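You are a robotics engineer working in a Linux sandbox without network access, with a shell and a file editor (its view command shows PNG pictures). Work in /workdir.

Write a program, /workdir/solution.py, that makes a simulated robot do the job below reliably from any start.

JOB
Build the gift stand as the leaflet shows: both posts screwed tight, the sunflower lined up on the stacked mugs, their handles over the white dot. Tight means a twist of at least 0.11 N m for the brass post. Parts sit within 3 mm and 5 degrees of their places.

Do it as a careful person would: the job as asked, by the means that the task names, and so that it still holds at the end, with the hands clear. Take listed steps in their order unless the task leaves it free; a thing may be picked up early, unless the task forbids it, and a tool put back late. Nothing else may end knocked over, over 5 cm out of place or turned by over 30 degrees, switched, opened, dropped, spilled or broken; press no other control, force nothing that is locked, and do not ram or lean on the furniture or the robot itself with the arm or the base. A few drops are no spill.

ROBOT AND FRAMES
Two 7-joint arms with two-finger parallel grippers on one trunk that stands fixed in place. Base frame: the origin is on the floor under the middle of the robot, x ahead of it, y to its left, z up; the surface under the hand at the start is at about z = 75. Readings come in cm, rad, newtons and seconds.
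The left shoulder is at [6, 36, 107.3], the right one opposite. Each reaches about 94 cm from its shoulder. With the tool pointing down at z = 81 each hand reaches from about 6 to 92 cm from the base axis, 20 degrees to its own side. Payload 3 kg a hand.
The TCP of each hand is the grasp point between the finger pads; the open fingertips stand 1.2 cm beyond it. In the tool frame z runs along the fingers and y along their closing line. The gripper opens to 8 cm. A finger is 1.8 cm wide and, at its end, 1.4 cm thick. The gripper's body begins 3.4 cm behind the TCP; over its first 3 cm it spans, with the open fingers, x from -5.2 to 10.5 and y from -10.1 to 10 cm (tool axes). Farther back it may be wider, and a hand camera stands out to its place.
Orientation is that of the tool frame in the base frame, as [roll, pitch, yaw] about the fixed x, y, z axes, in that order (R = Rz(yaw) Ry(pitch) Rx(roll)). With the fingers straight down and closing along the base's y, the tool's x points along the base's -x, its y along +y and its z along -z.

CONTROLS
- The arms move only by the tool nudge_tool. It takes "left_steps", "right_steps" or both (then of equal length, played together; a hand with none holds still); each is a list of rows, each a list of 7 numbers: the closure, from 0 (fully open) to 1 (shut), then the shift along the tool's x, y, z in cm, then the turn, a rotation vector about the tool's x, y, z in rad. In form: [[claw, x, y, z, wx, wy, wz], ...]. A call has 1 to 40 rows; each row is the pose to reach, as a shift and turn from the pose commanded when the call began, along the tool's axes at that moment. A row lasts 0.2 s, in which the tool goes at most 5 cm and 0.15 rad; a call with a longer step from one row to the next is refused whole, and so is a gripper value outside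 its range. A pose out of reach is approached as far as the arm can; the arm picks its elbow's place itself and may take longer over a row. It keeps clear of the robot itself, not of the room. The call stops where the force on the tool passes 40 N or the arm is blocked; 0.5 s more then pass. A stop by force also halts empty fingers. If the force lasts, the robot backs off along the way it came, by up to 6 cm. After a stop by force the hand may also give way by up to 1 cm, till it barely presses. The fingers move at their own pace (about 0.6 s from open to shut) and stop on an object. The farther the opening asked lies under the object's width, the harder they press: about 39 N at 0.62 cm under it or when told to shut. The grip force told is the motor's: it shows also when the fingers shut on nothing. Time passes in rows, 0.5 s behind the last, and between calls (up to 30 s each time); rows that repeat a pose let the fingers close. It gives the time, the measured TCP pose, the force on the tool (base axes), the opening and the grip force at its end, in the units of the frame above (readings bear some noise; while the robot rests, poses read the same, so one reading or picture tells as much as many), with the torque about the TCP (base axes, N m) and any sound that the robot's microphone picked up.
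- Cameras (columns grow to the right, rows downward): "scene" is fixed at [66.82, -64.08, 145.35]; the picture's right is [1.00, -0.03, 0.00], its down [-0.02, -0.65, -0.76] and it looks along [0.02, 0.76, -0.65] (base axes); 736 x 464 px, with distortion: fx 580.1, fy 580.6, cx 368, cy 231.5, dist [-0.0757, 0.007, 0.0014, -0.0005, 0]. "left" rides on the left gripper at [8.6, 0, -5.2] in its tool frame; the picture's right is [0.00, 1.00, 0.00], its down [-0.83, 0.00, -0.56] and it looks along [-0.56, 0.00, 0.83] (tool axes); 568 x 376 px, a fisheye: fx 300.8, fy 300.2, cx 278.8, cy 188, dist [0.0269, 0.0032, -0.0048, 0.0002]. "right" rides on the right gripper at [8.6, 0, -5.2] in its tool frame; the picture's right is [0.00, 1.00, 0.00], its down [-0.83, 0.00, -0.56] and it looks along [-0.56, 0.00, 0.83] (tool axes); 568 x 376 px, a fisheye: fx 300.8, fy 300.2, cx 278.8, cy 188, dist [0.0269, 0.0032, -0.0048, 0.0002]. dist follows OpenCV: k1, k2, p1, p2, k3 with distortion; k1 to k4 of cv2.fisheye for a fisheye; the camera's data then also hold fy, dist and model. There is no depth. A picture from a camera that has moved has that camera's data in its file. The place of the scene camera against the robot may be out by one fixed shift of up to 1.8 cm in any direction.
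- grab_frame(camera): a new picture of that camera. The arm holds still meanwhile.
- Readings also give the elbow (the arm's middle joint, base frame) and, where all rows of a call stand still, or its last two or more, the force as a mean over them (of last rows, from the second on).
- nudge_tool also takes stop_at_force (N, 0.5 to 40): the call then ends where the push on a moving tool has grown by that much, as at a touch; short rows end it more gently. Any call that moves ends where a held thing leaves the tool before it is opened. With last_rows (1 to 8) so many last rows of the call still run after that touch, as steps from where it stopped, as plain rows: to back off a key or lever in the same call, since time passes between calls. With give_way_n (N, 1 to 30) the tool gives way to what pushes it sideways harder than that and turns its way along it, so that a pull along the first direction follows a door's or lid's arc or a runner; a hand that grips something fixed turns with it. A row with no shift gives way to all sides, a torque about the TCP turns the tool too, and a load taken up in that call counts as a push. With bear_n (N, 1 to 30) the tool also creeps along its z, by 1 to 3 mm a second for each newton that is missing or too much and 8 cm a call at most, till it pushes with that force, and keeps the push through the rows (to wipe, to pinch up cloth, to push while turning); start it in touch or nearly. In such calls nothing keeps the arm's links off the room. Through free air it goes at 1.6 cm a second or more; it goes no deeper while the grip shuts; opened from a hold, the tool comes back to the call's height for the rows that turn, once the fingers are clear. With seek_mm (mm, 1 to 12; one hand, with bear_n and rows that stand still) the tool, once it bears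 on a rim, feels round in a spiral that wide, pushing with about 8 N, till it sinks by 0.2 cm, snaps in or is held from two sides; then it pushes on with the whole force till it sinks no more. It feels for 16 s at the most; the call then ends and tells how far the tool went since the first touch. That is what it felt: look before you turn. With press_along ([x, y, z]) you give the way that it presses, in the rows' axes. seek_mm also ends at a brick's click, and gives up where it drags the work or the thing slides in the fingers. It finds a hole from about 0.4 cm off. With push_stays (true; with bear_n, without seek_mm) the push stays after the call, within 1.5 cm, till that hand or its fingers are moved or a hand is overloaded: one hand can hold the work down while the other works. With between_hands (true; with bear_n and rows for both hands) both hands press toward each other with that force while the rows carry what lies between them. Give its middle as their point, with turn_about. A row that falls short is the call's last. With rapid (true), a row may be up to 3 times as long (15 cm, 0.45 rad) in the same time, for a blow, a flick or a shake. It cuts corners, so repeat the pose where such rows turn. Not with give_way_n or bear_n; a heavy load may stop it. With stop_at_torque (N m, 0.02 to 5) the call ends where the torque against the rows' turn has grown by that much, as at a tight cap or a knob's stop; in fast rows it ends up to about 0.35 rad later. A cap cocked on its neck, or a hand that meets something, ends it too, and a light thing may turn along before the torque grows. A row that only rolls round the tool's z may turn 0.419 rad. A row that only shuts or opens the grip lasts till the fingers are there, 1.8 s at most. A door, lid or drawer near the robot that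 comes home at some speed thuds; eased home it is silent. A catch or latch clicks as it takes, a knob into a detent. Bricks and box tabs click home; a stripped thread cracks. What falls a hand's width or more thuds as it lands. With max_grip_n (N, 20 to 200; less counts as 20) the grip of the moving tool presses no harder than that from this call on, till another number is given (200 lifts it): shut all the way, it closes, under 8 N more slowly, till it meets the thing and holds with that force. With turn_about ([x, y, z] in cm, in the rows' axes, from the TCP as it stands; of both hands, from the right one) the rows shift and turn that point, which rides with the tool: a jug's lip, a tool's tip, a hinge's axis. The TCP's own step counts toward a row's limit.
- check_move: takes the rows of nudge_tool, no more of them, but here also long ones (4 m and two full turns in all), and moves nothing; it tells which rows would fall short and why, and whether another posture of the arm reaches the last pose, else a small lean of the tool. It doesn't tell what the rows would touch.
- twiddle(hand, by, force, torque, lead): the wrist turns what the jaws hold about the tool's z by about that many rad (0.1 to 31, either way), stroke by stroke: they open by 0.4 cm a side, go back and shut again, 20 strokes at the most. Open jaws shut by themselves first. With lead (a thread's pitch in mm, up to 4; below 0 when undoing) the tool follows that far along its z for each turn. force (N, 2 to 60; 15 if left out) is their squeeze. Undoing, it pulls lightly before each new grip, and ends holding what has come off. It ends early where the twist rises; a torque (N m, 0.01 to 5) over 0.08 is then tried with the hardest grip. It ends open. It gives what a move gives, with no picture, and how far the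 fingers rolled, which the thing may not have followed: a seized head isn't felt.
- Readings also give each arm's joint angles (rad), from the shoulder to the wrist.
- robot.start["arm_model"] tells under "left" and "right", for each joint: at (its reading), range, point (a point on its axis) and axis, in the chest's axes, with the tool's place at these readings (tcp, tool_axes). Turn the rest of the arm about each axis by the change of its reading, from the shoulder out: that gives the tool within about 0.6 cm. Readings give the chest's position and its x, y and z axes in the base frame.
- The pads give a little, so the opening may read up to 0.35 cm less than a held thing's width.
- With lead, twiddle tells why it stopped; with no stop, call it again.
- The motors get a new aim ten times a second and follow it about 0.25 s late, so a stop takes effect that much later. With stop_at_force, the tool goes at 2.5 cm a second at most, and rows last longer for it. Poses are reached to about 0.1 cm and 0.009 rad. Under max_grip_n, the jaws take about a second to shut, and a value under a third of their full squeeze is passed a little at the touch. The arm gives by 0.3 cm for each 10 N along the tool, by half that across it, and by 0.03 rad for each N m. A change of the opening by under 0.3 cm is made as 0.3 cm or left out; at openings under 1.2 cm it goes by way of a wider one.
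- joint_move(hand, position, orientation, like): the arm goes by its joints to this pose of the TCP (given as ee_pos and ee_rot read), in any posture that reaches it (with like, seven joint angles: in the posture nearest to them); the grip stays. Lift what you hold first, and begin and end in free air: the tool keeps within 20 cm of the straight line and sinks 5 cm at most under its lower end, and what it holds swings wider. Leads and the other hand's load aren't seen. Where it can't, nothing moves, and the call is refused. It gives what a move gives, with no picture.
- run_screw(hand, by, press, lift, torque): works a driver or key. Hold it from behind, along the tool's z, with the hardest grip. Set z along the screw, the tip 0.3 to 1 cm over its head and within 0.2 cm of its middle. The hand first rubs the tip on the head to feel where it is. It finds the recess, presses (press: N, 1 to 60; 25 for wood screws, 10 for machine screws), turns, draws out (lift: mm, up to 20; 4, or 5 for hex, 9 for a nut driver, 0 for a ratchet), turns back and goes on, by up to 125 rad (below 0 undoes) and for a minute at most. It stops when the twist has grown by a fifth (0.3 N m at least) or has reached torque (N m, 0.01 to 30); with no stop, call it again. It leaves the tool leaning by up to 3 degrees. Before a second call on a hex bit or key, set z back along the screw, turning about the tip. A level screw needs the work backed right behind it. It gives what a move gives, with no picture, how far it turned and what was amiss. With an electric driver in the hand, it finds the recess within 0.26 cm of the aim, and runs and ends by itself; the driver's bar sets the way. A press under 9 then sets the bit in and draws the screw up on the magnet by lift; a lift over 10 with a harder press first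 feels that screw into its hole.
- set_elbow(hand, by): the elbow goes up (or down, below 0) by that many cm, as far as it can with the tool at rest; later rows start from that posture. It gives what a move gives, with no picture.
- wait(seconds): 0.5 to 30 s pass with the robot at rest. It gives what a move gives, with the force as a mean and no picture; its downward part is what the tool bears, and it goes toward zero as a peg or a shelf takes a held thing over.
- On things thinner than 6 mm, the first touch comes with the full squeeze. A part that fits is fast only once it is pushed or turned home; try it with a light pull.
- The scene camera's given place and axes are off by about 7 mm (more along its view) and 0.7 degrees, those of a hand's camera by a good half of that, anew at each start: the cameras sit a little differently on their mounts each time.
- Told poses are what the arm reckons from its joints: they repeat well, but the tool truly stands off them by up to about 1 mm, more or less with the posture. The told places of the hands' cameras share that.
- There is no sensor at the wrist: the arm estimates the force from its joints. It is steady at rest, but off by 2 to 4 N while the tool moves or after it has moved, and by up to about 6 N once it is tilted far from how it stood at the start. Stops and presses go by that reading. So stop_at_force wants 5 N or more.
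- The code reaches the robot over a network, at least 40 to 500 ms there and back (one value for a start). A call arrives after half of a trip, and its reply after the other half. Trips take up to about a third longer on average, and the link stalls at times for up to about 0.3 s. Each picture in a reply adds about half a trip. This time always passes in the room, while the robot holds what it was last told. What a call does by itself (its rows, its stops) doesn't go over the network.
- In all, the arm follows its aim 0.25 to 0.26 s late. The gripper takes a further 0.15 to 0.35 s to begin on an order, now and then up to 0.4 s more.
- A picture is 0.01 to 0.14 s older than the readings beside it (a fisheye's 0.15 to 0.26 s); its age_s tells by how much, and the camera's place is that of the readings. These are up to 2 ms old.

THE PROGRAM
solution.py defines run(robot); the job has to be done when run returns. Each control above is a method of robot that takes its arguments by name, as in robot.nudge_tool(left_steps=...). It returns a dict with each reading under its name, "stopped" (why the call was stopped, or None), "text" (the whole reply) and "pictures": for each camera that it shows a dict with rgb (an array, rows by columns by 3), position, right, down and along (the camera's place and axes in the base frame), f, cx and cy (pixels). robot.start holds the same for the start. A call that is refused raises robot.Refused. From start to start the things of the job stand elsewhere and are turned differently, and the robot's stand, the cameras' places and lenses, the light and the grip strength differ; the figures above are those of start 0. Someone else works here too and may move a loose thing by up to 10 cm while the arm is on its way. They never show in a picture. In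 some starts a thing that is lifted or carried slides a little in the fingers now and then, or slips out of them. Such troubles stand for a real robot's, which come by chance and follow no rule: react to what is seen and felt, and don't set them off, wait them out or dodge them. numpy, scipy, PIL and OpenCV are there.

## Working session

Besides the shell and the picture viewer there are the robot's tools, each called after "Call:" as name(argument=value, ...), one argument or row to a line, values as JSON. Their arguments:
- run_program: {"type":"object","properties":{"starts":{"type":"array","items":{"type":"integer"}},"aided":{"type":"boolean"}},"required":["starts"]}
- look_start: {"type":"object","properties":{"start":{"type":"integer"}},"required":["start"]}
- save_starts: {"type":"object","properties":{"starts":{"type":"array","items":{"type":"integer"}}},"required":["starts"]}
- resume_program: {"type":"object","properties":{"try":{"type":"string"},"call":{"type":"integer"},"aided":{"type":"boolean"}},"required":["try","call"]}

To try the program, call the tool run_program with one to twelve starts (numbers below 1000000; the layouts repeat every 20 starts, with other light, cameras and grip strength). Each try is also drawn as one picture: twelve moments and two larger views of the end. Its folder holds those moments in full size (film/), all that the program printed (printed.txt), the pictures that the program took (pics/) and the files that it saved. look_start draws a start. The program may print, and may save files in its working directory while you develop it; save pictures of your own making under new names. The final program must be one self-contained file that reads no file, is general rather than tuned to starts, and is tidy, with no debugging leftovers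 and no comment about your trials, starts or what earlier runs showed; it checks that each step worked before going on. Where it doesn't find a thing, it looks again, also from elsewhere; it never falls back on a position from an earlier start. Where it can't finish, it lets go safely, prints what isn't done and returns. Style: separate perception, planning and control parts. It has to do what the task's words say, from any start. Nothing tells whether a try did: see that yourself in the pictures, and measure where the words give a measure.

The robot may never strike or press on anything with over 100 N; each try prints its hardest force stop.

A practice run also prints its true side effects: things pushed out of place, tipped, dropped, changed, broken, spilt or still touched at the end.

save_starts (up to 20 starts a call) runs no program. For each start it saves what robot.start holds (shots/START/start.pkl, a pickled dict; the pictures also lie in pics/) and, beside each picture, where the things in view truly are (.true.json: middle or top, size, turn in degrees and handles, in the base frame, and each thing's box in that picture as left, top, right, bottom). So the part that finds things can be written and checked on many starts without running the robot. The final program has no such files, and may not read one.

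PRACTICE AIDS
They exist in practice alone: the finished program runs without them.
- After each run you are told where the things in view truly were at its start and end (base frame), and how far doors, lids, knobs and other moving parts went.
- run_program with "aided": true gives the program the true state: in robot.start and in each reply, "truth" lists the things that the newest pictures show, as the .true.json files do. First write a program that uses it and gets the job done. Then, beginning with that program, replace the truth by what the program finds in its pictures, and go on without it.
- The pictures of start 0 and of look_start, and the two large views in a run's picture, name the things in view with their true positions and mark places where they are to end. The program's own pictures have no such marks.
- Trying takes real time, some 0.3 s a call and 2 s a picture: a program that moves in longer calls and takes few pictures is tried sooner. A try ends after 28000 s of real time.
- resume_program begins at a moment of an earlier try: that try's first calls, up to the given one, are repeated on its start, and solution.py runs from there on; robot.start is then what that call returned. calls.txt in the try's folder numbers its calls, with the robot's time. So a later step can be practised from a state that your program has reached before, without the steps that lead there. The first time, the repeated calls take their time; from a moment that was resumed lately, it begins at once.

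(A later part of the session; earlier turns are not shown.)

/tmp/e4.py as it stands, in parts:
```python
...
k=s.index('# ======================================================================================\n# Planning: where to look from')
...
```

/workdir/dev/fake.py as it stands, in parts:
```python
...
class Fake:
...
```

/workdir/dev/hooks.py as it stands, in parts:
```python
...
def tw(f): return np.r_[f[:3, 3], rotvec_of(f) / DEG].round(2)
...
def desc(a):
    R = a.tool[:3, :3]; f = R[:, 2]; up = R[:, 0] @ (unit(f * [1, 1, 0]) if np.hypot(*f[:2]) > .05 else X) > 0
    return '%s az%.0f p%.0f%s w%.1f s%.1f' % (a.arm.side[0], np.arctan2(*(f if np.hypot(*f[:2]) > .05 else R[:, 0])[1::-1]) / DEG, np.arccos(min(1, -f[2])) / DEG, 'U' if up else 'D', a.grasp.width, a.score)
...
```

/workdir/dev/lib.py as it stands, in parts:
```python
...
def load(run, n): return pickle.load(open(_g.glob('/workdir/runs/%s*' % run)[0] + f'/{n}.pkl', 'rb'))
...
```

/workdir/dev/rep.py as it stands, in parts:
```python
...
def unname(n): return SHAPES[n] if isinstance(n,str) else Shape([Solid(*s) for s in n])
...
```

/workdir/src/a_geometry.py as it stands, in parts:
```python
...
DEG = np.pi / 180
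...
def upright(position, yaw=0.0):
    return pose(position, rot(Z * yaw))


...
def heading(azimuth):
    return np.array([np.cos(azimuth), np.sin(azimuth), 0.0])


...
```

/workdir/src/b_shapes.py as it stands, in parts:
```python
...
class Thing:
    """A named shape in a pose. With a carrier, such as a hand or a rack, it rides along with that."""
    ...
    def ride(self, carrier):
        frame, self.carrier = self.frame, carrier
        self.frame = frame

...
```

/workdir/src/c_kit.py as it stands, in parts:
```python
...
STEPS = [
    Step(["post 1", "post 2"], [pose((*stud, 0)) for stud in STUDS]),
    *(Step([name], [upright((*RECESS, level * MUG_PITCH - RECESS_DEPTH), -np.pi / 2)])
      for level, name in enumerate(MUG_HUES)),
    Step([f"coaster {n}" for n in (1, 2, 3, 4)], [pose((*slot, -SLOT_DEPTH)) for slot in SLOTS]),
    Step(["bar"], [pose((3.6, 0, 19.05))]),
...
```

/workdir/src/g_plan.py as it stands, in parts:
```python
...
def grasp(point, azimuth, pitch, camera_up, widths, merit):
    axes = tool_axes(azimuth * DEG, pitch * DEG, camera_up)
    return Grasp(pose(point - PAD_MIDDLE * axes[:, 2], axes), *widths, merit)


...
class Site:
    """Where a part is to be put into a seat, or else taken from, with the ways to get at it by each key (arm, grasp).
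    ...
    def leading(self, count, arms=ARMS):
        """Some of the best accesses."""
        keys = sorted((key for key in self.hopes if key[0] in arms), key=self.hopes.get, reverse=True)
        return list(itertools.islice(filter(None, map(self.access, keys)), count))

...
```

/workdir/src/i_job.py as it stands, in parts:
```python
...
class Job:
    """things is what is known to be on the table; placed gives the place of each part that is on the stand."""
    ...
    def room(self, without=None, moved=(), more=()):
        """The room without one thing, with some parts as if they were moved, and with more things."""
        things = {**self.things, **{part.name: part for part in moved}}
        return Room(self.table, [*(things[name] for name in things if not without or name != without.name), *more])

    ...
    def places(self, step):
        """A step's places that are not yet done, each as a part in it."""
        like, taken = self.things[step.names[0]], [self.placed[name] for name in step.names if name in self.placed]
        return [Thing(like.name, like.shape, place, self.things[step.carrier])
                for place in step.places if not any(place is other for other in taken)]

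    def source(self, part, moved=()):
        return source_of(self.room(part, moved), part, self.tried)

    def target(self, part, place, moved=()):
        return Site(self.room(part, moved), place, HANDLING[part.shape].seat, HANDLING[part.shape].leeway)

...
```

```bash
cd /workdir && cat dev/lg.sh dev/resc3.py && grep -v "^#[0-9]* [0-9]*s     " runs/037_start135/log.txt | awk -F'[# ]' '$2>=735' | cut -c1-230 | head -90
```

```text
#!/bin/bash
# lg.sh run : log without plain moves
cat /workdir/runs/$1*/log.txt | grep -v 's     [lr] ' | cut -c1-${2:-210}
from resc2 import *
from rep import unname
S=pickle.load(open(sys.argv[1],'rb'))
R=Fake(); job=R.job=Job(R); job.things.update({n:Thing(n,unname(s),f) for n,(s,f) in S['things'].items()}); vars(job).update(S['rest'])
for n,c in S['riding'].items(): job.things[n].ride(job.things[c])
job.placed={n:next(q for st in STEPS for q in st.places if np.allclose(p,q)) for n,p in job.placed.items()}
p=job.things[sys.argv[2]]; t=time.time()
src=Site(job.room(p),p,grasps=list(low_grasps(p)),symmetries=[pose()]); homes=job.homes(p); pick=rescue_of(src,job.base.position,homes)
print(p.centre,len(src.scores),src.best(),pick and desc(pick),time.time()-t)
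if pick:
    for tool,way in itertools.islice(meetings(src.room,job.base.position,pick.arm,p,pick.grasp,homes),8):
        d=lambda T:'az%.0f p%.0f'%(np.arctan2(T[1,2],T[0,2])/DEG,np.arccos(-T[2,2])/DEG)
        print('%s | give %s %s take %s tilt %.0f | %s %s %.1f'%(desc(pick),tool[:3,3],d(tool),desc(way.pick),tilt_of(way.pick.frame)/DEG,desc(way.put),way.put.site.part.carrier.name,way.score))
#740 1774s watch [-22.   0.   7.]
#744 1777s carrier base 0.73 [82.97  3.99 76.9   0.    0.    2.16] moved [ 0.07  0.14  0.01 -0.06] [array([ 0.12, -0.09,  0.1 ])] TRUE [82.9, 3.8, 76.6] yaw -88.0 tilt 0 z [75.0, 78.2]
#744 1777s contest [83, 83, 83, 33, 83]
#744 1777s held bar 0.78 [ 86.44   3.96 100.22   0.07  -6.37   2.07] moved [ 0.01  0.    0.03 -0.04 -0.06  0.  ] TRUE [86.3, 3.8, 100.8] yaw -88.0 tilt 6 z [100.0, 101.5]
#746 1789s lower True dz -0.42 F [1.2, -1.0, 0.8]
#752 1796s carrier base 0.58 [83.    3.98 76.89  0.    0.    1.8 ] moved [ 0.03 -0.01 -0.01 -0.36] [array([ 0.11, -0.06,  0.1 ])] TRUE [82.9, 3.8, 76.6] yaw -88.0 tilt 0 z [75.0, 78.2]
#752 1796s contest [-34, 71, -27, 63, 65, 8, 56]
#752 1796s seated bar 0.71 off [-0.05 -0.05  0.13  0.03  0.    0.38] TRUE [86.5, 3.9, 96.6] yaw -88.0 tilt 0 z [96.0, 97.2]
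#752 1796s STEP bar cpu 612
#752 1796s STEP spoon 1 cpu 612
#752 1796s approach spoon 2 r az-4 p34D w0.4 s1.7
#759 1815s carrier spoon rack 0.74 [ 70.14 -17.01  75.02   0.     0.    -0.06] moved [ 0.12 -0.12  0.02 -0.13] [] TRUE [71.5, -17.0, 80.6] yaw -90.0 tilt 2 z [75.4, 85.8]
#759 1815s contest [6, 8, 8, -1, -3, 2, 4]
#759 1815s seated spoon 2 0.61 off [0. 0. 0. 0. 0. 0.] TRUE [68.2, -17.0, 80.6] yaw -90.0 tilt 2 z [75.4, 85.8]
#762 1821s seized spoon 2 right 0.35 TRUE [68.2, -17.0, 80.6] yaw -95.0 tilt 2 z [75.4, 85.8]
#763 1823s MISHAP the spoon 2 slipped out of the fingers
#764 1827s back_off [0. 0. 5.]
#764 1827s SEARCH 0 cpu 616
#805 1883s carrier post rack 0.91 [ 85.31 -16.85  74.97   0.     0.     0.1 ] moved [ 0.02 -0.01 -0.   -0.05] [array([ 0.04,  0.01, -0.01]), array([-0.02, -0.07,  0.02]), array([0.01, 0.03, 0.02]), array([0.06, 0.01, 0.03]), array
#805 1883s carrier spoon rack 0.68 [ 70.05 -16.87  74.99   0.     0.     0.02] moved [-0.1   0.14 -0.03  0.08] [array([ 0.06, -0.01,  0.05]), array([-0.04, -0.1 ,  0.06]), array([-0.02, -0.04,  0.06]), array([0.05, 0.02, 0.01]), a
#805 1883s carrier coaster rack 0.89 [63.36 -3.99 74.94  0.    0.    0.06] moved [ 0.12  0.01 -0.02 -0.04] [array([ 0.08, -0.03, -0.06]), array([-0.03, -0.13, -0.03]), array([ 0.  , -0.08, -0.04]), array([-0.15,  0.01, -0.01]), ar
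#805 1883s carrier base 0.66 [83.    3.96 76.91  0.    0.    2.09] moved [-0.01 -0.03  0.02  0.3 ] [array([ 0.04, -0.01, -0.04]), array([-0.  , -0.07, -0.06]), array([ 0.09, -0.11,  0.06]), array([0.05, 0.03, 0.15]), array([-0.04,
#805 1883s contest [-83, 106, 106, 40, -52, -102, 80]
#805 1883s seated spoon 2 0.63 off [-0.29 -0.19  0.17  1.93 -1.99  0.  ] TRUE [67.9, -17.2, 80.6] yaw -98.0 tilt 3 z [75.4, 85.8]
#805 1883s contest [-61, -57, -57, -56, -55, -52, -51]
#805 1883s seated spoon 2 0.22 off [ 0.  0.  0. -0. -0.  0.] TRUE [74.8, -17.0, 80.6] yaw -90.0 tilt 2 z [75.4, 85.8]
#805 1883s contest [-36, -13, -13, -27, -32, -27, -27]
#805 1883s seated spoon 2 0.37 off [ 0.07  0.05  0.09 -0.42 -0.33  0.  ] TRUE [74.8, -17.0, 80.6] yaw -90.0 tilt 2 z [75.4, 85.8]
#805 1883s contest [-75, -46, -46, -75, -72, -59, -59]
#805 1883s seated spoon 2 0.27 off [ 0.18 -0.05  0.07 -0.35  0.   -0.  ] TRUE [74.8, -17.0, 80.6] yaw -90.0 tilt 2 z [75.4, 85.8]
#805 1883s contest [-51, -18, -18, -16, -28, -28, -36]
#805 1883s seated spoon 2 0.36 off [ 0.12 -0.56  0.08  5.94 -0.49 -0.02] TRUE [74.8, -17.0, 80.6] yaw -90.0 tilt 2 z [75.4, 85.8]
#805 1883s contest [106, 58, 54, 49, 55, 69, 88, 97, 109, 106, 105, 78, 60, 44, 43, 36, 58, 53]
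#805 1883s bowl 0.0
#805 1883s FIND spoon 2 True [ 68.37 -16.56  75.52   4.81  -2.7   -2.14] tilt 6 spoon rack TRUE [67.9, -17.2, 80.6] yaw -98.0 tilt 3 z [75.4, 85.8] cpu 667
#805 1883s found []
#805 1883s STEP spoon 1 cpu 667
#805 1883s approach spoon 1 r az2 p31U w0.4 s1.5
#810 1920s carrier spoon rack 0.68 [ 69.89 -16.92  75.     0.     0.     0.04] moved [-0.15 -0.05  0.01  0.02] [] TRUE [71.5, -17.0, 80.6] yaw -90.0 tilt 2 z [75.4, 85.8]
#810 1920s contest [10, 10, 10, 0, -8, -4, 0]
#810 1920s seated spoon 1 0.68 off [ 0.  0.  0.  0. -0. -0.] TRUE [64.9, -17.0, 80.6] yaw -90.0 tilt 2 z [75.4, 85.8]
#813 1926s seized spoon 1 right 0.35 TRUE [64.9, -17.0, 80.6] yaw -90.0 tilt 2 z [75.4, 85.8]
#814 1929s put spoon 1 r az3 p32U w0.4 s2.0 [86.89 -3.95 90.09  0.03  0.01  2.48] w 0.35
#818 1941s watch [-8. 29.  8.]
#822 1944s carrier base 0.71 [82.95  3.85 76.95  0.    0.    1.69] moved [-0.05 -0.11  0.04 -0.4 ] [array([-0.02,  0.08,  0.08])] 
#822 1944s carrier bar 0.71 [86.5   3.89 96.11  0.11 -0.01  2.01] moved [-0.05 -0.15  0.02 -0.46] [array([-0.02,  0.08,  0.08])] TRUE [86.5, 3.9, 96.6] yaw -88.0 tilt 0 z [96.0, 97.2]
#822 1944s contest [39, 25, 40, -1, 1]
#822 1944s held spoon 1 0.73 [ 86.87  -3.94 100.32  -0.03   0.23   2.58] moved [ 0.02  0.    0.02 -0.11  0.02  0.01] TRUE [86.9, -3.9, 105.4] yaw -87.0 tilt 1 z [100.2, 110.6]
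#824 1958s lower True dz 0.14 F [0.3, 0.5, -0.1]
#830 1965s carrier base 0.67 [82.9   3.83 76.97  0.    0.    1.82] moved [-0.05 -0.02  0.02  0.13] [array([-0.08,  0.08,  0.11])] TRUE [82.9, 3.8, 76.6] yaw -88.0 tilt 0 z [75.0, 78.2]
#830 1965s carrier bar 0.67 [86.46  3.87 96.11  0.15 -0.02  2.09] moved [-0.04 -0.01 -0.    0.08] [array([-0.08,  0.08,  0.11])] TRUE [86.5, 3.9, 96.6] yaw -88.0 tilt 0 z [96.0, 97.2]
#830 1965s contest [33, 32, 31, 2, -6, -1, 0]
#830 1965s seated spoon 1 0.78 off [ 0. -0.  0.  0. -0. -0.] TRUE [86.8, -4.1, 95.2] yaw -88.0 tilt 0 z [90.0, 100.4]
#830 1965s STEP spoon 1 cpu 683
#830 1965s STEP spoon 1 cpu 683
#830 1965s approach spoon 3 r az2 p34D w0.4 s1.5
#838 1985s carrier spoon rack 0.62 [ 69.89 -16.98  75.05   0.     0.     0.16] moved [ 0.   -0.07  0.04  0.12] [] TRUE [71.5, -17.0, 80.6] yaw -90.0 tilt 2 z [75.4, 85.8]
#838 1985s contest [2, 4, 4, -4, -6, 3, 0]
#838 1985s seated spoon 3 0.51 off [ 0.  0.  0. -0. -0.  0.] TRUE [71.5, -17.0, 80.6] yaw -90.0 tilt 2 z [75.4, 85.8]
#841 1991s seized spoon 3 right 0.35 TRUE [71.5, -17.0, 80.6] yaw -89.0 tilt 2 z [75.4, 85.8]
#842 1995s put spoon 3 r az2 p35D w0.4 s1.3 [86.85 -6.8  90.08  0.15 -0.02  2.09] w 0.35
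#844 1998s DROP spoon 3 4 12 [ 78.99 -10.28  97.8    0.59   0.22   2.05]
#845 2000s MISHAP the spoon 3 slipped out of the fingers
#846 2002s back_off [-0.  0.  5.]
#846 2002s SEARCH 0 cpu 687
#869 2038s UNTWIST [-2.117, 0.848, 2.142, 2.492, -0.719, 1.285, -2.206] [-0.145, -0.428, 0.021, 2.539, 0.01, 1.031, -2.801]
#891 2065s carrier post rack 0.90 [ 85.29 -16.82  74.96   0.     0.     0.07] moved [-0.02  0.03 -0.01 -0.03] [array([ 0.02, -0.03,  0.  ]), array([ 0.04, -0.02, -0.05]), array([-0.04, -0.03,  0.05]), array([0.1 , 0.03, 0.03]), ar
#891 2065s carrier spoon rack 0.71 [ 69.96 -16.8   74.99   0.     0.    -0.03] moved [ 0.07  0.18 -0.05 -0.19] [array([-0.  , -0.03,  0.07]), array([ 0.01, -0.01, -0.01]), array([-0.05, -0.07,  0.05]), array([0.11, 0.09, 0.08]), a
#891 2065s carrier coaster rack 0.88 [63.33 -3.95 74.92  0.    0.    0.07] moved [-0.04  0.04 -0.02  0.01] [array([ 0.05, -0.07, -0.05]), array([ 0.  , -0.08, -0.07]), array([-0.03, -0.1 , -0.03]), array([-0.12,  0.05,  0.03]), ar
#891 2065s carrier base 0.62 [82.95  4.   76.92  0.    0.    2.17] moved [ 0.06  0.17 -0.05  0.35] [array([ 0.  , -0.04, -0.03]), array([ 0.05, -0.04, -0.07]), array([-0.03, -0.08, -0.02]), array([0.1 , 0.07, 0.16]), array([-0.05,
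#891 2065s contest [-100, -87, -87, -87, -82, -85, -122]
#891 2065s seated spoon 3 0.23 off [-0.06  0.51 -0.33 -5.69  0.42 -0.02] TRUE [67.9, -17.2, 80.6] yaw -98.0 tilt 3 z [75.4, 85.8]
#891 2065s contest [-112, -81, -81, -103, -118, -116, -94]
#891 2065s seated spoon 3 0.23 off [-0.13  0.03 -0.04 -0.37 -0.17  0.  ] TRUE [74.8, -17.0, 80.6] yaw -90.0 tilt 2 z [75.4, 85.8]
#891 2065s contest [-58, -53, -53, -57, -55, -44, -44]
#891 2065s seated spoon 3 0.28 off [-0.46 -0.14 -0.09  0.05 -6.53  0.  ] TRUE [86.8, -4.1, 95.2] yaw -88.0 tilt 0 z [90.0, 100.4]
#891 2065s contest [-83, -61, -61, -65, -70, -65, -74]
#891 2065s seated spoon 3 0.23 off [ 0.16  0.04  0.05 -0.98  0.17 -0.  ] TRUE [86.8, -4.1, 95.2] yaw -88.0 tilt 0 z [90.0, 100.4]
#891 2065s contest [-51, -31, -31, -12, -14, -20, -38]
#891 2065s seated spoon 3 0.37 off [ 0.07 -0.57  0.11  6.24 -1.02 -0.05] TRUE [86.8, -4.1, 95.2] yaw -88.0 tilt 0 z [90.0, 100.4]
#891 2065s contest [189, 172, 163, 160, 158, 162, 164, 169, 182, 189, 191, 196, 199, 176, 167, 161, 159, 172]
#891 2065s bowl -0.0
#891 2065s FIND spoon 3 True [ 78.66 -12.81  75.35  67.81  78.58  92.05] tilt 89 None TRUE [83.4, -11.3, 75.5] yaw 101.0 tilt 87 z [74.3, 76.7] cpu 791
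#891 2065s contest [-197, -197, -187, -179, -185, -185, -212]
#891 2065s seated coaster 4 0.14 off [-0.07 -0.15  0.01  2.75 -0.03  0.35] TRUE [81.7, -6.5, 79.3] yaw -88.0 tilt 83 z [75.8, 82.8]
#891 2065s contest [-90, -90, -155, -136, -159, -147, -195]
#891 2065s seated coaster 4 0.27 off [-0.    0.04 -1.03 -0.11  0.05 -0.01] TRUE [81.6, -4.0, 79.3] yaw 92.0 tilt 93 z [75.8, 82.8]
#891 2065s contest [-162, -162, -140, -170, -164, -153, -202]
#891 2065s seated coaster 4 0.20 off [-0.02 -0.08 -0.77  1.42  0.02  0.08] TRUE [81.6, -4.0, 79.3] yaw 92.0 tilt 93 z [75.8, 82.8]
#891 2065s contest [-170, -170, -153, -209, -153, -173, -195]
```

```bash
cd /workdir && awk -F'[# ]' '$2>=312 && $2<=330' runs/037_start127/log.txt | cut -c1-220; grep -v "^#[0-9]* [0-9]*s     " runs/037_start127/log.txt | awk -F'[# ]' '$2>=370 && $2<=490' | cut -c1-220; ls runs/037_start127/s0*.pkl runs/037_start135/s0[89]*.pkl | xargs -n1 basename | tr '\n' ' '
```

```text
#313 711s     r 2 c0.57  [46.07, -41.03, 106.06] F [0.3, 0.0, -0.1] T [0.05, 0.16, 0.06] w 3.42 J [-0.8 -0.5  0.6  2.5  0.3  1.1 -3.4] E9 
#314 713s UNTWIST [-0.75, -0.511, 0.585, 2.527, 0.312, 1.075, -3.402] [0.065, -0.436, -0.18, 2.545, -0.087, 1.026, -3.07]
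#315 713s check: right hand would fall short: row 22, 23 (row 22: the arm would meet the other arm; short by 1.4 cm and 0.07 rad; no clear posture reaches the last pose from here; it does with the tool turned by [0.244, 
#316 713s check: right hand would fall short: row 26, 27 (row 26: the arm would meet the other arm; short by 1.5 cm and 0.0 rad; no clear posture reaches the last pose from here; it does with the tool turned by [0.244, -
#317 713s check: right hand would fall short: row 26, 27 (row 26: the arm would meet the other arm; short by 2.0 cm and 0.0 rad; no clear posture reaches the last pose from here; it does with the tool turned by [0.244, -
#318 713s check: right hand would fall short: row 28, 29 (row 28: the arm would meet the other arm; short by 1.6 cm and 0.0 rad; no clear posture reaches the last pose from here; it does with the tool turned by [0.244, -
#319 713s check: right hand would fall short: row 28, 29 (row 28: the arm would meet the other arm; short by 1.5 cm and 0.0 rad; no clear posture reaches the last pose from here; it does with the tool turned by [0.244, -
#320 713s check: right hand would fall short: row 22, 23, 24, 25, 26 (row 22: the arm would meet the other arm; short by 1.2 cm and 0.07 rad; no clear posture reaches the last pose from here; it does with the tool turned
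#321 713s check: right hand would fall short: row 28, 29 (row 28: the arm would meet the other arm; short by 1.9 cm and 0.0 rad; no clear posture reaches the last pose from here; it does with the tool turned by [0.244, -
#322 713s check: right hand would fall short: row 27, 28 (row 27: the arm would meet the other arm; short by 3.1 cm and 0.0 rad; no clear posture reaches the last pose from here; it does with the tool turned by [0.244, -
#322 713s MISHAP the right arm has no clear way
#324 722s     r 19 c0.57  [69.65, -5.88, 93.96] F [1.7, -0.1, 1.6] T [-0.06, 0.04, 0.1] w 3.42 J [ 0.3  0.5  0.1  1.9  0.7  0.4 -1.4] E1 
#325 723s     r 2 c0.57  [70.9, -4.03, 93.37] F [1.2, 0.0, 0.4] T [-0.18, -0.14, 0.01] w 3.42 J [ 0.4  0.5  0.1  1.8  0.8  0.4 -1.3] E1 
#326 725s     r 1 c0.00  [70.89, -4.03, 93.33] F [0.4, 1.1, -0.1] T [-0.26, -0.18, -0.1] w 7.99 J [ 0.4  0.5  0.1  1.8  0.8  0.4 -1.3] E1 
#326 725s watch [-15. -25.  10.]
#330 728s carrier base 0.89 [82.12 13.5  77.    0.    0.   -0.38] moved [-0.02 -0.02  0.04 -0.19] [array([-0.07, -0.02, -0.13])] TRUE [82.1, 13.6, 76.6] yaw -90.0 tilt 0 z [75.0, 78.2]
#330 728s contest [52, 50, 50, 49, 12]
#330 728s held green mug 0.74 [ 80.73  13.51  79.98  -0.13  -0.14 -90.61] moved [-0.03  0.   -0.   -0.03 -0.   -0.45] TRUE [80.7, 12.7, 82.5] yaw -91.0 tilt 0 z [80.0, 85.1]
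#375 856s contest [-34, -31, -32, -35]
#375 856s resting blue mug 0.00 [ 92.58  33.46  74.95   0.     0.   156.46] moved [-0.02 -0.11  0.    0.    0.   -0.  ] TRUE [94.1, 24.9, 77.5] yaw 156.0 tilt 0 z [75.0, 80.0]
#375 856s MISHAP the blue mug is not where it was
#376 860s back_off [0. 0. 5.]
#376 860s SEARCH 0 cpu 257
#414 914s carrier post rack 0.86 [85.21 -7.03 74.99  0.    0.    0.02] moved [ 0.02 -0.09  0.03  0.03] [array([ 0.04,  0.04, -0.01]), array([ 0.04,  0.02, -0.02]), array([-0.02,  0.02,  0.06]), array([-0.04,  0.07, -0.04
#414 914s carrier spoon rack 0.69 [69.94 -7.05 75.    0.    0.   -0.01] moved [ 0.05 -0.07  0.04  0.1 ] [array([ 0.04, -0.04,  0.04]), array([0.06, 0.02, 0.02]), array([ 0.01, -0.03,  0.05]), array([-0.07,  0.02, -0.05])
#414 914s carrier coaster rack 0.58 [63.27  5.91 75.    0.    0.   -0.01] moved [ 0.06 -0.1   0.03  0.02] [array([ 0.07, -0.01,  0.06]), array([ 0.08, -0.02,  0.01]), array([ 0.03, -0.02,  0.02]), array([-0.13,  0.04, -0
#414 914s carrier base 0.85 [82.15 13.5  76.97  0.    0.   -0.38] moved [ 0.07 -0.12  0.01  0.  ] [array([ 0.04,  0.04, -0.02]), array([ 0.09, -0.06, -0.02]), array([ 0.05, -0.04,  0.11]), array([-0.09,  0.08, -0.08]), a
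#414 914s contest [-156, -153, -153, -169, -152, -135, -144, -153, -149]
#414 914s seated blue mug 0.17 off [ 0.81  0.13 -0.2   3.82  5.87 63.62] TRUE [94.1, 24.9, 77.5] yaw 156.0 tilt 0 z [75.0, 80.0]
#414 914s FIND blue mug True [ 95.02  24.54  74.97   0.     0.   156.51] tilt 0 None TRUE [94.1, 24.9, 77.5] yaw 156.0 tilt 0 z [75.0, 80.0] cpu 302
#414 914s found []
#414 914s STEP blue mug cpu 302
#414 914s draw_out
#414 914s drag blue mug None cpu 309
#414 914s MISHAP no grasp brings the blue mug to its place
#415 947s back_off [0. 0. 5.]
#415 947s SEARCH 0 cpu 310
#454 1000s carrier post rack 0.87 [85.2  -6.98 75.    0.    0.    0.06] moved [-0.01  0.05  0.01  0.04] [array([-0.02,  0.04,  0.01]), array([ 0.02,  0.03, -0.  ]), array([0.01, 0.04, 0.03]), array([ 0.01,  0.1 , -0.03])
#454 1000s carrier spoon rack 0.70 [69.9  -7.   75.01  0.    0.    0.01] moved [-0.05  0.05  0.01  0.02] [array([-0.04,  0.  ,  0.02]), array([0.03, 0.06, 0.01]), array([0.02, 0.02, 0.05]), array([ 0.01,  0.03, -0.05]), 
#454 1000s carrier coaster rack 0.59 [63.24  5.96 75.    0.    0.   -0.01] moved [-0.03  0.04  0.    0.  ] [array([ 0.02, -0.  ,  0.1 ]), array([0.04, 0.01, 0.02]), array([0.01, 0.01, 0.01]), array([-0.07,  0.08,  0.01])
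#454 1000s carrier base 0.86 [82.13 13.53 76.96  0.    0.   -0.38] moved [-0.03  0.02 -0.01 -0.01] [array([0.  , 0.03, 0.02]), array([ 0.07, -0.03, -0.  ]), array([0.05, 0.  , 0.07]), array([-0.06,  0.1 , -0.08]), array(
#454 1000s contest [-157, -153, -153, -149, -150, -141, -139, -144, -158]
#454 1000s seated blue mug 0.17 off [ 0.69  0.33  0.    0.    0.   51.57] TRUE [94.1, 24.9, 77.5] yaw 156.0 tilt 0 z [75.0, 80.0]
#454 1000s FIND blue mug True [ 94.98  24.61  74.98   0.     0.   156.74] tilt 0 None TRUE [94.1, 24.9, 77.5] yaw 156.0 tilt 0 z [75.0, 80.0] cpu 369
#454 1000s found []
#454 1000s STEP blue mug cpu 369
#454 1000s approach blue mug l az-43 p60U w5.5 s-0.1
#460 1044s contest [56, 56, 56, 35]
#460 1044s resting blue mug 0.98 [ 94.88  24.63  74.98   0.     0.   155.85] moved [ 0.11  0.02 -0.    0.    0.   -0.89] TRUE [94.1, 24.9, 77.5] yaw 156.0 tilt 0 z [75.0, 80.0]
#463 1050s seized blue mug left 5.36 TRUE [94.1, 25.0, 77.5] yaw 156.0 tilt 0 z [75.0, 80.0]
#464 1052s put blue mug l az-50 p60U w5.5 s0.8 [ 83.77  33.51  74.96   0.     0.   150.  ] w 5.36
#468 1063s watch [-21. -21.  11.]
#472 1066s contest [69, 68, 20, 65, 68]
#472 1066s held blue mug 0.86 [ 83.74  33.51  77.92  -0.25   0.09 150.49] moved [ 0.02 -0.03 -0.01 -0.18  0.14  0.39] TRUE [83.0, 33.9, 80.5] yaw 150.0 tilt 0 z [77.9, 83.0]
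#474 1073s lower True dz -0.02 F [-0.1, -0.3, -0.6]
#480 1080s contest [37, 88, 90, 88, 69, 72, 84, 62, 52]
#480 1080s seated blue mug 0.84 off [ 0.08 -0.04 -0.04 -0.17  0.14 -0.13] TRUE [83.1, 33.8, 77.5] yaw 150.0 tilt 0 z [75.0, 80.0]
#480 1080s STEP blue mug cpu 390
#480 1080s approach blue mug l az-80 p42U w5.5 s2.4
#487 1102s contest [47, 47, -5, -7]
#487 1102s resting blue mug 0.94 [ 83.85  33.48  74.93  -0.24  -0.17 150.08] moved [ 0.01  0.    0.   -0.   -0.    0.21] TRUE [83.1, 33.8, 77.5] yaw 150.0 tilt 0 z [75.0, 80.0]
#490 1108s seized blue mug left 5.38 TRUE [83.1, 33.8, 77.5] yaw 150.0 tilt 0 z [75.0, 80.0]
s0044.pkl s0069.pkl s0172.pkl s0201.pkl s0291.pkl s0338.pkl s0366.pkl s0376.pkl s0414.pkl s0415.pkl s0454.pkl s0480.pkl s0509.pkl s0537.pkl s0565.pkl s0593.pkl s0626.pkl s0654.pkl s0682.pkl s0709.pkl s0736.pkl s0751.pkl s0794.pkl s0820.pkl s0821.pkl s0861.pkl s0862.pkl s0903.pkl s0904.pkl s0950.pkl s0951.pkl s0992.pkl s0993.pkl s0805.pkl s0830.pkl s0846.pkl s0891.pkl s0917.pkl s0918.pkl s0958.pkl 
```

```bash
cd /workdir && cat > dev/st.py <<'EOF'
from resc2 import *
from rep import unname
def loadjob(path):
    S=pickle.load(open('/workdir/runs/'+path,'rb'))
    R=Fake(); job=R.job=Job(R); job.things.update({n:Thing(n,unname(s),f) for n,(s,f) in S['things'].items()}); vars(job).update(S['rest'])
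    for n,c in S['riding'].items(): job.things[n].ride(job.things[c])
    job.placed={n:next(q for st in STEPS for q in st.places if np.allclose(p,q)) for n,p in job.placed.items()}
    return job
def tops(site,n=4): return [desc(a) for a in sorted(site.leading(12),key=lambda a:-a.score)[:n]]
EOF
cat > /tmp/a.py <<'EOF'
from st import *
job=loadjob('037_start135/s0917.pkl'); p=job.things['spoon 2']; step=STEPS[-1]
print(tw(p.frame), [tw(q.frame) for q in job.places(step)])
src=job.source(p); print('src',[(k[0].side[0],round(float(v.max()),1)) for k,v in src.scores.items()], tops(src,12))
for q in job.places(step):
    t=job.target(p,q); print('tgt',tops(t,12))
p.frame=upright((68.3,-17,75.4)); print('upright', tops(job.source(p),12))
job=loadjob('037_start127/s0414.pkl'); p=job.things['blue mug']; print(tw(job.things['leaflet'].frame), tw(p.frame))
src=job.source(p); print(len(src.scores),tops(src))
for pitch in (52,60,66,72):
  for short in (.55,.85):
    gs=[grasp(4.1*Z-short*heading(a*DEG),a,pitch,True,(5.5,8.,7.),-.6) for s in (0,180) for a in range(s-60,s+61,10)]
    s=Site(job.room(p),p,grasps=gs); print(pitch,short,len(s.scores),tops(s))
EOF
./py /tmp/a.py
```

```text
[ 68.35 -16.59  75.58   4.8   -2.7   -2.28] [array([86.2 , 14.71, 90.1 , -0.04, -0.07,  2.02]), array([86.95, -6.67, 90.11, -0.04, -0.07,  2.02])]
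src [('l', 0.8), ('l', 0.6), ('l', 0.7), ('l', 0.5), ('l', 0.9), ('l', 0.7), ('l', 1.0), ('l', 0.8), ('l', 0.9), ('l', 0.7), ('r', -0.0), ('r', -0.2), ('r', 0.5), ('r', 0.3)] ['l az7 p28D 2.5', 'l az13 p18D 2.4', 'l az7 p28D 2.3', 'l az8 p25U 2.3', 'l az4 p38D 2.2', 'l az5 p35U 2.2', 'l az13 p18D 2.2', 'l az4 p38D 2.2', 'l az8 p25U 2.1', 'l az5 p35U 2.0', 'r az13 p18D 2.0', 'r az13 p18D 1.8']
tgt ['l az2 p25D 1.4', 'l az2 p35D 1.2', 'l az2 p25D 1.2', 'l az2 p22U 1.2', 'l az2 p32U 1.1', 'l az2 p35D 1.0', 'l az2 p22U 1.0', 'l az2 p32U 0.9', 'l az2 p15D 0.4']
tgt ['r az2 p35D 1.3', 'r az2 p32U 1.1', 'r az2 p35D 1.1', 'r az2 p32U 0.9', 'r az2 p25D 0.8', 'r az2 p25D 0.5']
upright ['l az0 p25D 2.5', 'l az0 p15D 2.4', 'l az0 p25D 2.3', 'l az0 p22U 2.3', 'l az0 p35D 2.2', 'l az0 p32U 2.2', 'l az0 p15D 2.2', 'l az0 p35D 2.2', 'r az0 p15D 2.2', 'l az0 p22U 2.1', 'l az0 p32U 2.0', 'r az0 p15D 2.0']
[101.65  14.88  74.95   0.75  24.99  -3.4 ] [ 95.02  24.54  74.97   0.     0.   156.51]
21 []
52 0.55 4 []
52 0.85 5 []
60 0.55 5 []
60 0.85 6 ['l az-43 p60U 0.5']
66 0.55 6 []
66 0.85 6 ['l az-43 p66U 0.3']
72 0.55 5 []
72 0.85 5 ['l az-43 p72U 0.1']
```

```bash
cd /workdir && cat dev/replay.py dev/rep.py; for r in 037_start135 037_start126 037_start136 037_start121 037_start132; do echo $r; grep -h "carrier base" runs/$r/log.txt | sed 's/.*TRUE//' | grep yaw | uniq -c | cut -c1-50 | tr '\n' ';'; echo; done;  grep -h "carrier base\|STEP\|lower\|DRAG\|drag" runs/037_start135/log.txt | sed 's/moved.*TRUE//' | cut -c1-120 | sed -n 1,200p | awk 'NR%1==0' | grep -n "STEP\|82\.[3-9]" | head -40
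```

```text
# replay.py layout : smoke test of the built solution.py against the ideal robot, with real vision code on a recorded picture
import sys,os,pickle,types,numpy as np
from fake import Fake,world
import lib,rep
os.makedirs('/tmp/rp_start61',exist_ok=True); os.chdir('/tmp/rp_start61')
M=types.ModuleType('sol'); sys.modules['sol']=M; exec(compile(open('/workdir/solution.py').read(),'solution.py','exec'),vars(M))
S=pickle.load(open(sorted(rep.G.glob(rep.rd(sys.argv[1])+'/s0*.pkl'))[0],'rb'))
pics={v.cam:v.picture for v in (rep.vload(sys.argv[1],n) for n in rep.calls(sys.argv[1])[:9])}
class R(Fake):
    def grab_frame(s,camera): return dict(s.reply(),pictures={camera:pics[camera]})
r=R()
def survey(job): r.job=job; M.restore(job,S)
M.Job.survey=survey
def ok(f):
    def g(v,p,*a):
        fr=p.frame; v[0].sees(p.surface(),p.name); p.frame=a[0] if a else fr; return 1
    return g
for n in ('track_carrier','track_resting','track_held','track_seated'): setattr(M,n,ok(getattr(M,n)))
M.run(r); os.system("grep -v 's     [lr] ' log.txt | cut -c1-150 | tail -%s"%(sys.argv[2] if len(sys.argv)>2 else 25))
from lib import *
import glob as G,os
SHAPES={k:v for k,v in list(globals().items()) if isinstance(v,Shape)}
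def unname(n): return SHAPES[n] if isinstance(n,str) else Shape([Solid(*s) for s in n])
def rd(r): return sorted(G.glob('/workdir/runs/%s*'%r))[0] if not os.path.isdir('/workdir/runs/'+r) else '/workdir/runs/'+r
def calls(r): return [int(os.path.basename(f)[1:5]) for f in sorted(G.glob(rd(r)+'/v*.pkl'))]
def vload(r,n,W=None,M=None):
    d=pickle.load(open(rd(r)+'/v%04d.pkl'%n,'rb')); S=d['state']
    if W is None: W={k:Thing(k,unname(s),f) for k,(s,f) in S['things'].items()}
    if os.path.exists(rd(r)+'/mount.pkl'): S['mount']=pickle.load(open(rd(r)+'/mount.pkl','rb'))
    arms=[p for a in ARMS for p in a.parts(S['hands'][a.side]['tool'],S['hands'][a.side]['width'])]
    m=M[d['cam']] if M else Offset(S['mount'] if d['cam']=='scene' else S['hands'][d['cam']]['mount'])
    v=View(d['pic'],None if d['cam']=='scene' else S['hands'][d['cam']]['tool'],m,arms,W); v.cam=d['cam']; v.S=S; v.truth=d['truth']
    return v
def resid(pairs,key=lambda r:(round(float(r['radius']),2),round(float(r['centre'][2])//1.0),r['face'].any()),reach=3):
    D={}
    for v,t in pairs:
        tr=trace(v,t)
        if not len(tr.points): continue
        m,c=nearest_edges(v,tr,reach); sc=np.linalg.norm(tr.points-v.eye,axis=1)/v.lens[1]
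        for i,mi,ci,s in zip(tr.rows,m,c,sc): D.setdefault(key(t.shape.outline[i]),[]).append((mi*s,ci,mi))
    for k in sorted(D):
        a=np.array(D[k]); g=a[a[:,1]>.3]
        print(k,len(a),'found %.2f'%(len(g)/len(a)),'med %.3f cm %.2f px'%(np.median(g[:,0]),np.median(g[:,2])) if len(g) else '',end=' | ')
    print()
037_start135
      3  [81.9, 3.5, 76.6] yaw -90.0 tilt 0 z [75.;      4  [82.9, 3.9, 76.6] yaw -88.0 tilt 0 z [75.;     22  [82.9, 3.8, 76.6] yaw -88.0 tilt 0 z [75.;
037_start126
      6  [81.9, 3.5, 76.6] yaw -90.0 tilt 0 z [75.;     31  [82.3, 3.6, 76.6] yaw -89.0 tilt 0 z [75.;
037_start136
      3  [81.9, 3.5, 76.6] yaw -90.0 tilt 0 z [75.;     32  [82.3, 3.6, 76.6] yaw -89.0 tilt 0 z [75.;
037_start121
      3  [81.9, 8.5, 76.6] yaw -90.0 tilt 0 z [75.;     27  [82.0, 8.5, 76.6] yaw -90.0 tilt 0 z [75.;
037_start132
      3  [81.9, 3.5, 76.6] yaw -90.0 tilt 0 z [75.;     31  [82.2, 3.6, 76.6] yaw -90.0 tilt 0 z [75.;
1:#44 66s STEP post 1 cpu 156
5:#73 175s STEP post 1 cpu 194
7:#203 474s carrier base 0.92 [82.98  3.93 77.    0.    0.    2.6 ]  [82.9, 3.9, 76.6] yaw -88.0 tilt 0 z [75.0, 78.2]
8:#203 474s STEP post 1 cpu 200
9:#223 511s carrier base 0.89 [82.92  3.84 77.    0.    0.    2.44]  [82.9, 3.9, 76.6] yaw -88.0 tilt 0 z [75.0, 78.2]
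11:#231 526s carrier base 0.86 [82.9   3.87 77.01  0.    0.    2.45]  [82.9, 3.9, 76.6] yaw -88.0 tilt 0 z [75.0, 78.2]
12:#231 526s STEP post 1 cpu 208
13:#239 543s carrier base 0.91 [82.97  3.86 77.03  0.    0.    2.39]  [82.9, 3.9, 76.6] yaw -88.0 tilt 0 z [75.0, 78.2]
14:#414 909s carrier base 0.87 [82.89  3.84 77.05  0.    0.    2.44]  [82.9, 3.8, 76.6] yaw -88.0 tilt 0 z [75.0, 78.2]
15:#414 909s STEP green mug cpu 212
16:#459 989s carrier base 0.93 [82.96  3.97 76.97  0.    0.    2.35] moved [ 0.07  0.12 -0.08 -0.09] [array([ 0.03, -0.01, 
17:#459 989s STEP green mug cpu 274
18:#477 1058s carrier base 0.86 [82.89  3.95 77.01  0.    0.    2.31]  [82.9, 3.8, 76.6] yaw -88.0 tilt 0 z [75.0, 78.2]
20:#485 1074s carrier base 0.88 [82.9   3.96 77.02  0.    0.    2.31]  [82.9, 3.8, 76.6] yaw -88.0 tilt 0 z [75.0, 78.2]
21:#485 1074s STEP green mug cpu 296
22:#485 1074s STEP teal mug cpu 296
23:#506 1138s carrier base 0.82 [82.87  3.9  77.03  0.    0.    2.12]  [82.9, 3.8, 76.6] yaw -88.0 tilt 0 z [75.0, 78.2]
25:#514 1154s carrier base 0.83 [82.88  3.91 77.04  0.    0.    2.24]  [82.9, 3.8, 76.6] yaw -88.0 tilt 0 z [75.0, 78.2]
26:#514 1154s STEP teal mug cpu 328
27:#514 1154s STEP blue mug cpu 328
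29:#542 1241s STEP blue mug cpu 369
30:#562 1302s carrier base 0.83 [82.9   3.97 76.94  0.    0.    2.33]  [82.9, 3.8, 76.6] yaw -88.0 tilt 0 z [75.0, 78.2]
32:#570 1319s carrier base 0.83 [82.89  3.97 76.92  0.    0.    2.34]  [82.9, 3.8, 76.6] yaw -88.0 tilt 0 z [75.0, 78.2]
33:#570 1319s STEP blue mug cpu 405
34:#570 1319s STEP orange mug cpu 405
35:#592 1386s carrier base 0.76 [82.87  3.93 76.94  0.    0.    2.24]  [82.9, 3.8, 76.6] yaw -88.0 tilt 0 z [75.0, 78.2]
37:#600 1402s carrier base 0.80 [82.88  3.9  76.94  0.    0.    2.14]  [82.9, 3.8, 76.6] yaw -88.0 tilt 0 z [75.0, 78.2]
38:#600 1402s STEP orange mug cpu 435
39:#600 1402s STEP coaster 1 cpu 435
40:#619 1458s carrier base 0.77 [82.88  3.94 76.93  0.    0.    2.31]  [82.9, 3.8, 76.6] yaw -88.0 tilt 0 z [75.0, 78.2]
42:#628 1476s carrier base 0.81 [82.87  3.97 76.96  0.    0.    2.33]  [82.9, 3.8, 76.6] yaw -88.0 tilt 0 z [75.0, 78.2]
43:#628 1476s STEP coaster 1 cpu 468
44:#628 1476s STEP coaster 1 cpu 468
45:#648 1520s carrier base 0.79 [82.88  3.94 77.04  0.    0.    2.38]  [82.9, 3.8, 76.6] yaw -88.0 tilt 0 z [75.0, 78.2]
47:#657 1538s carrier base 0.72 [82.92  3.93 77.03  0.    0.    2.21]  [82.9, 3.8, 76.6] yaw -88.0 tilt 0 z [75.0, 78.2]
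48:#657 1538s STEP coaster 1 cpu 486
49:#657 1538s STEP coaster 1 cpu 486
50:#676 1579s carrier base 0.83 [82.91  3.87 76.97  0.    0.    2.25]  [82.9, 3.8, 76.6] yaw -88.0 tilt 0 z [75.0, 78.2]
52:#685 1598s carrier base 0.74 [82.92  3.9  76.91  0.    0.    2.23]  [82.9, 3.8, 76.6] yaw -88.0 tilt 0 z [75.0, 78.2]
53:#685 1598s STEP coaster 1 cpu 503
```

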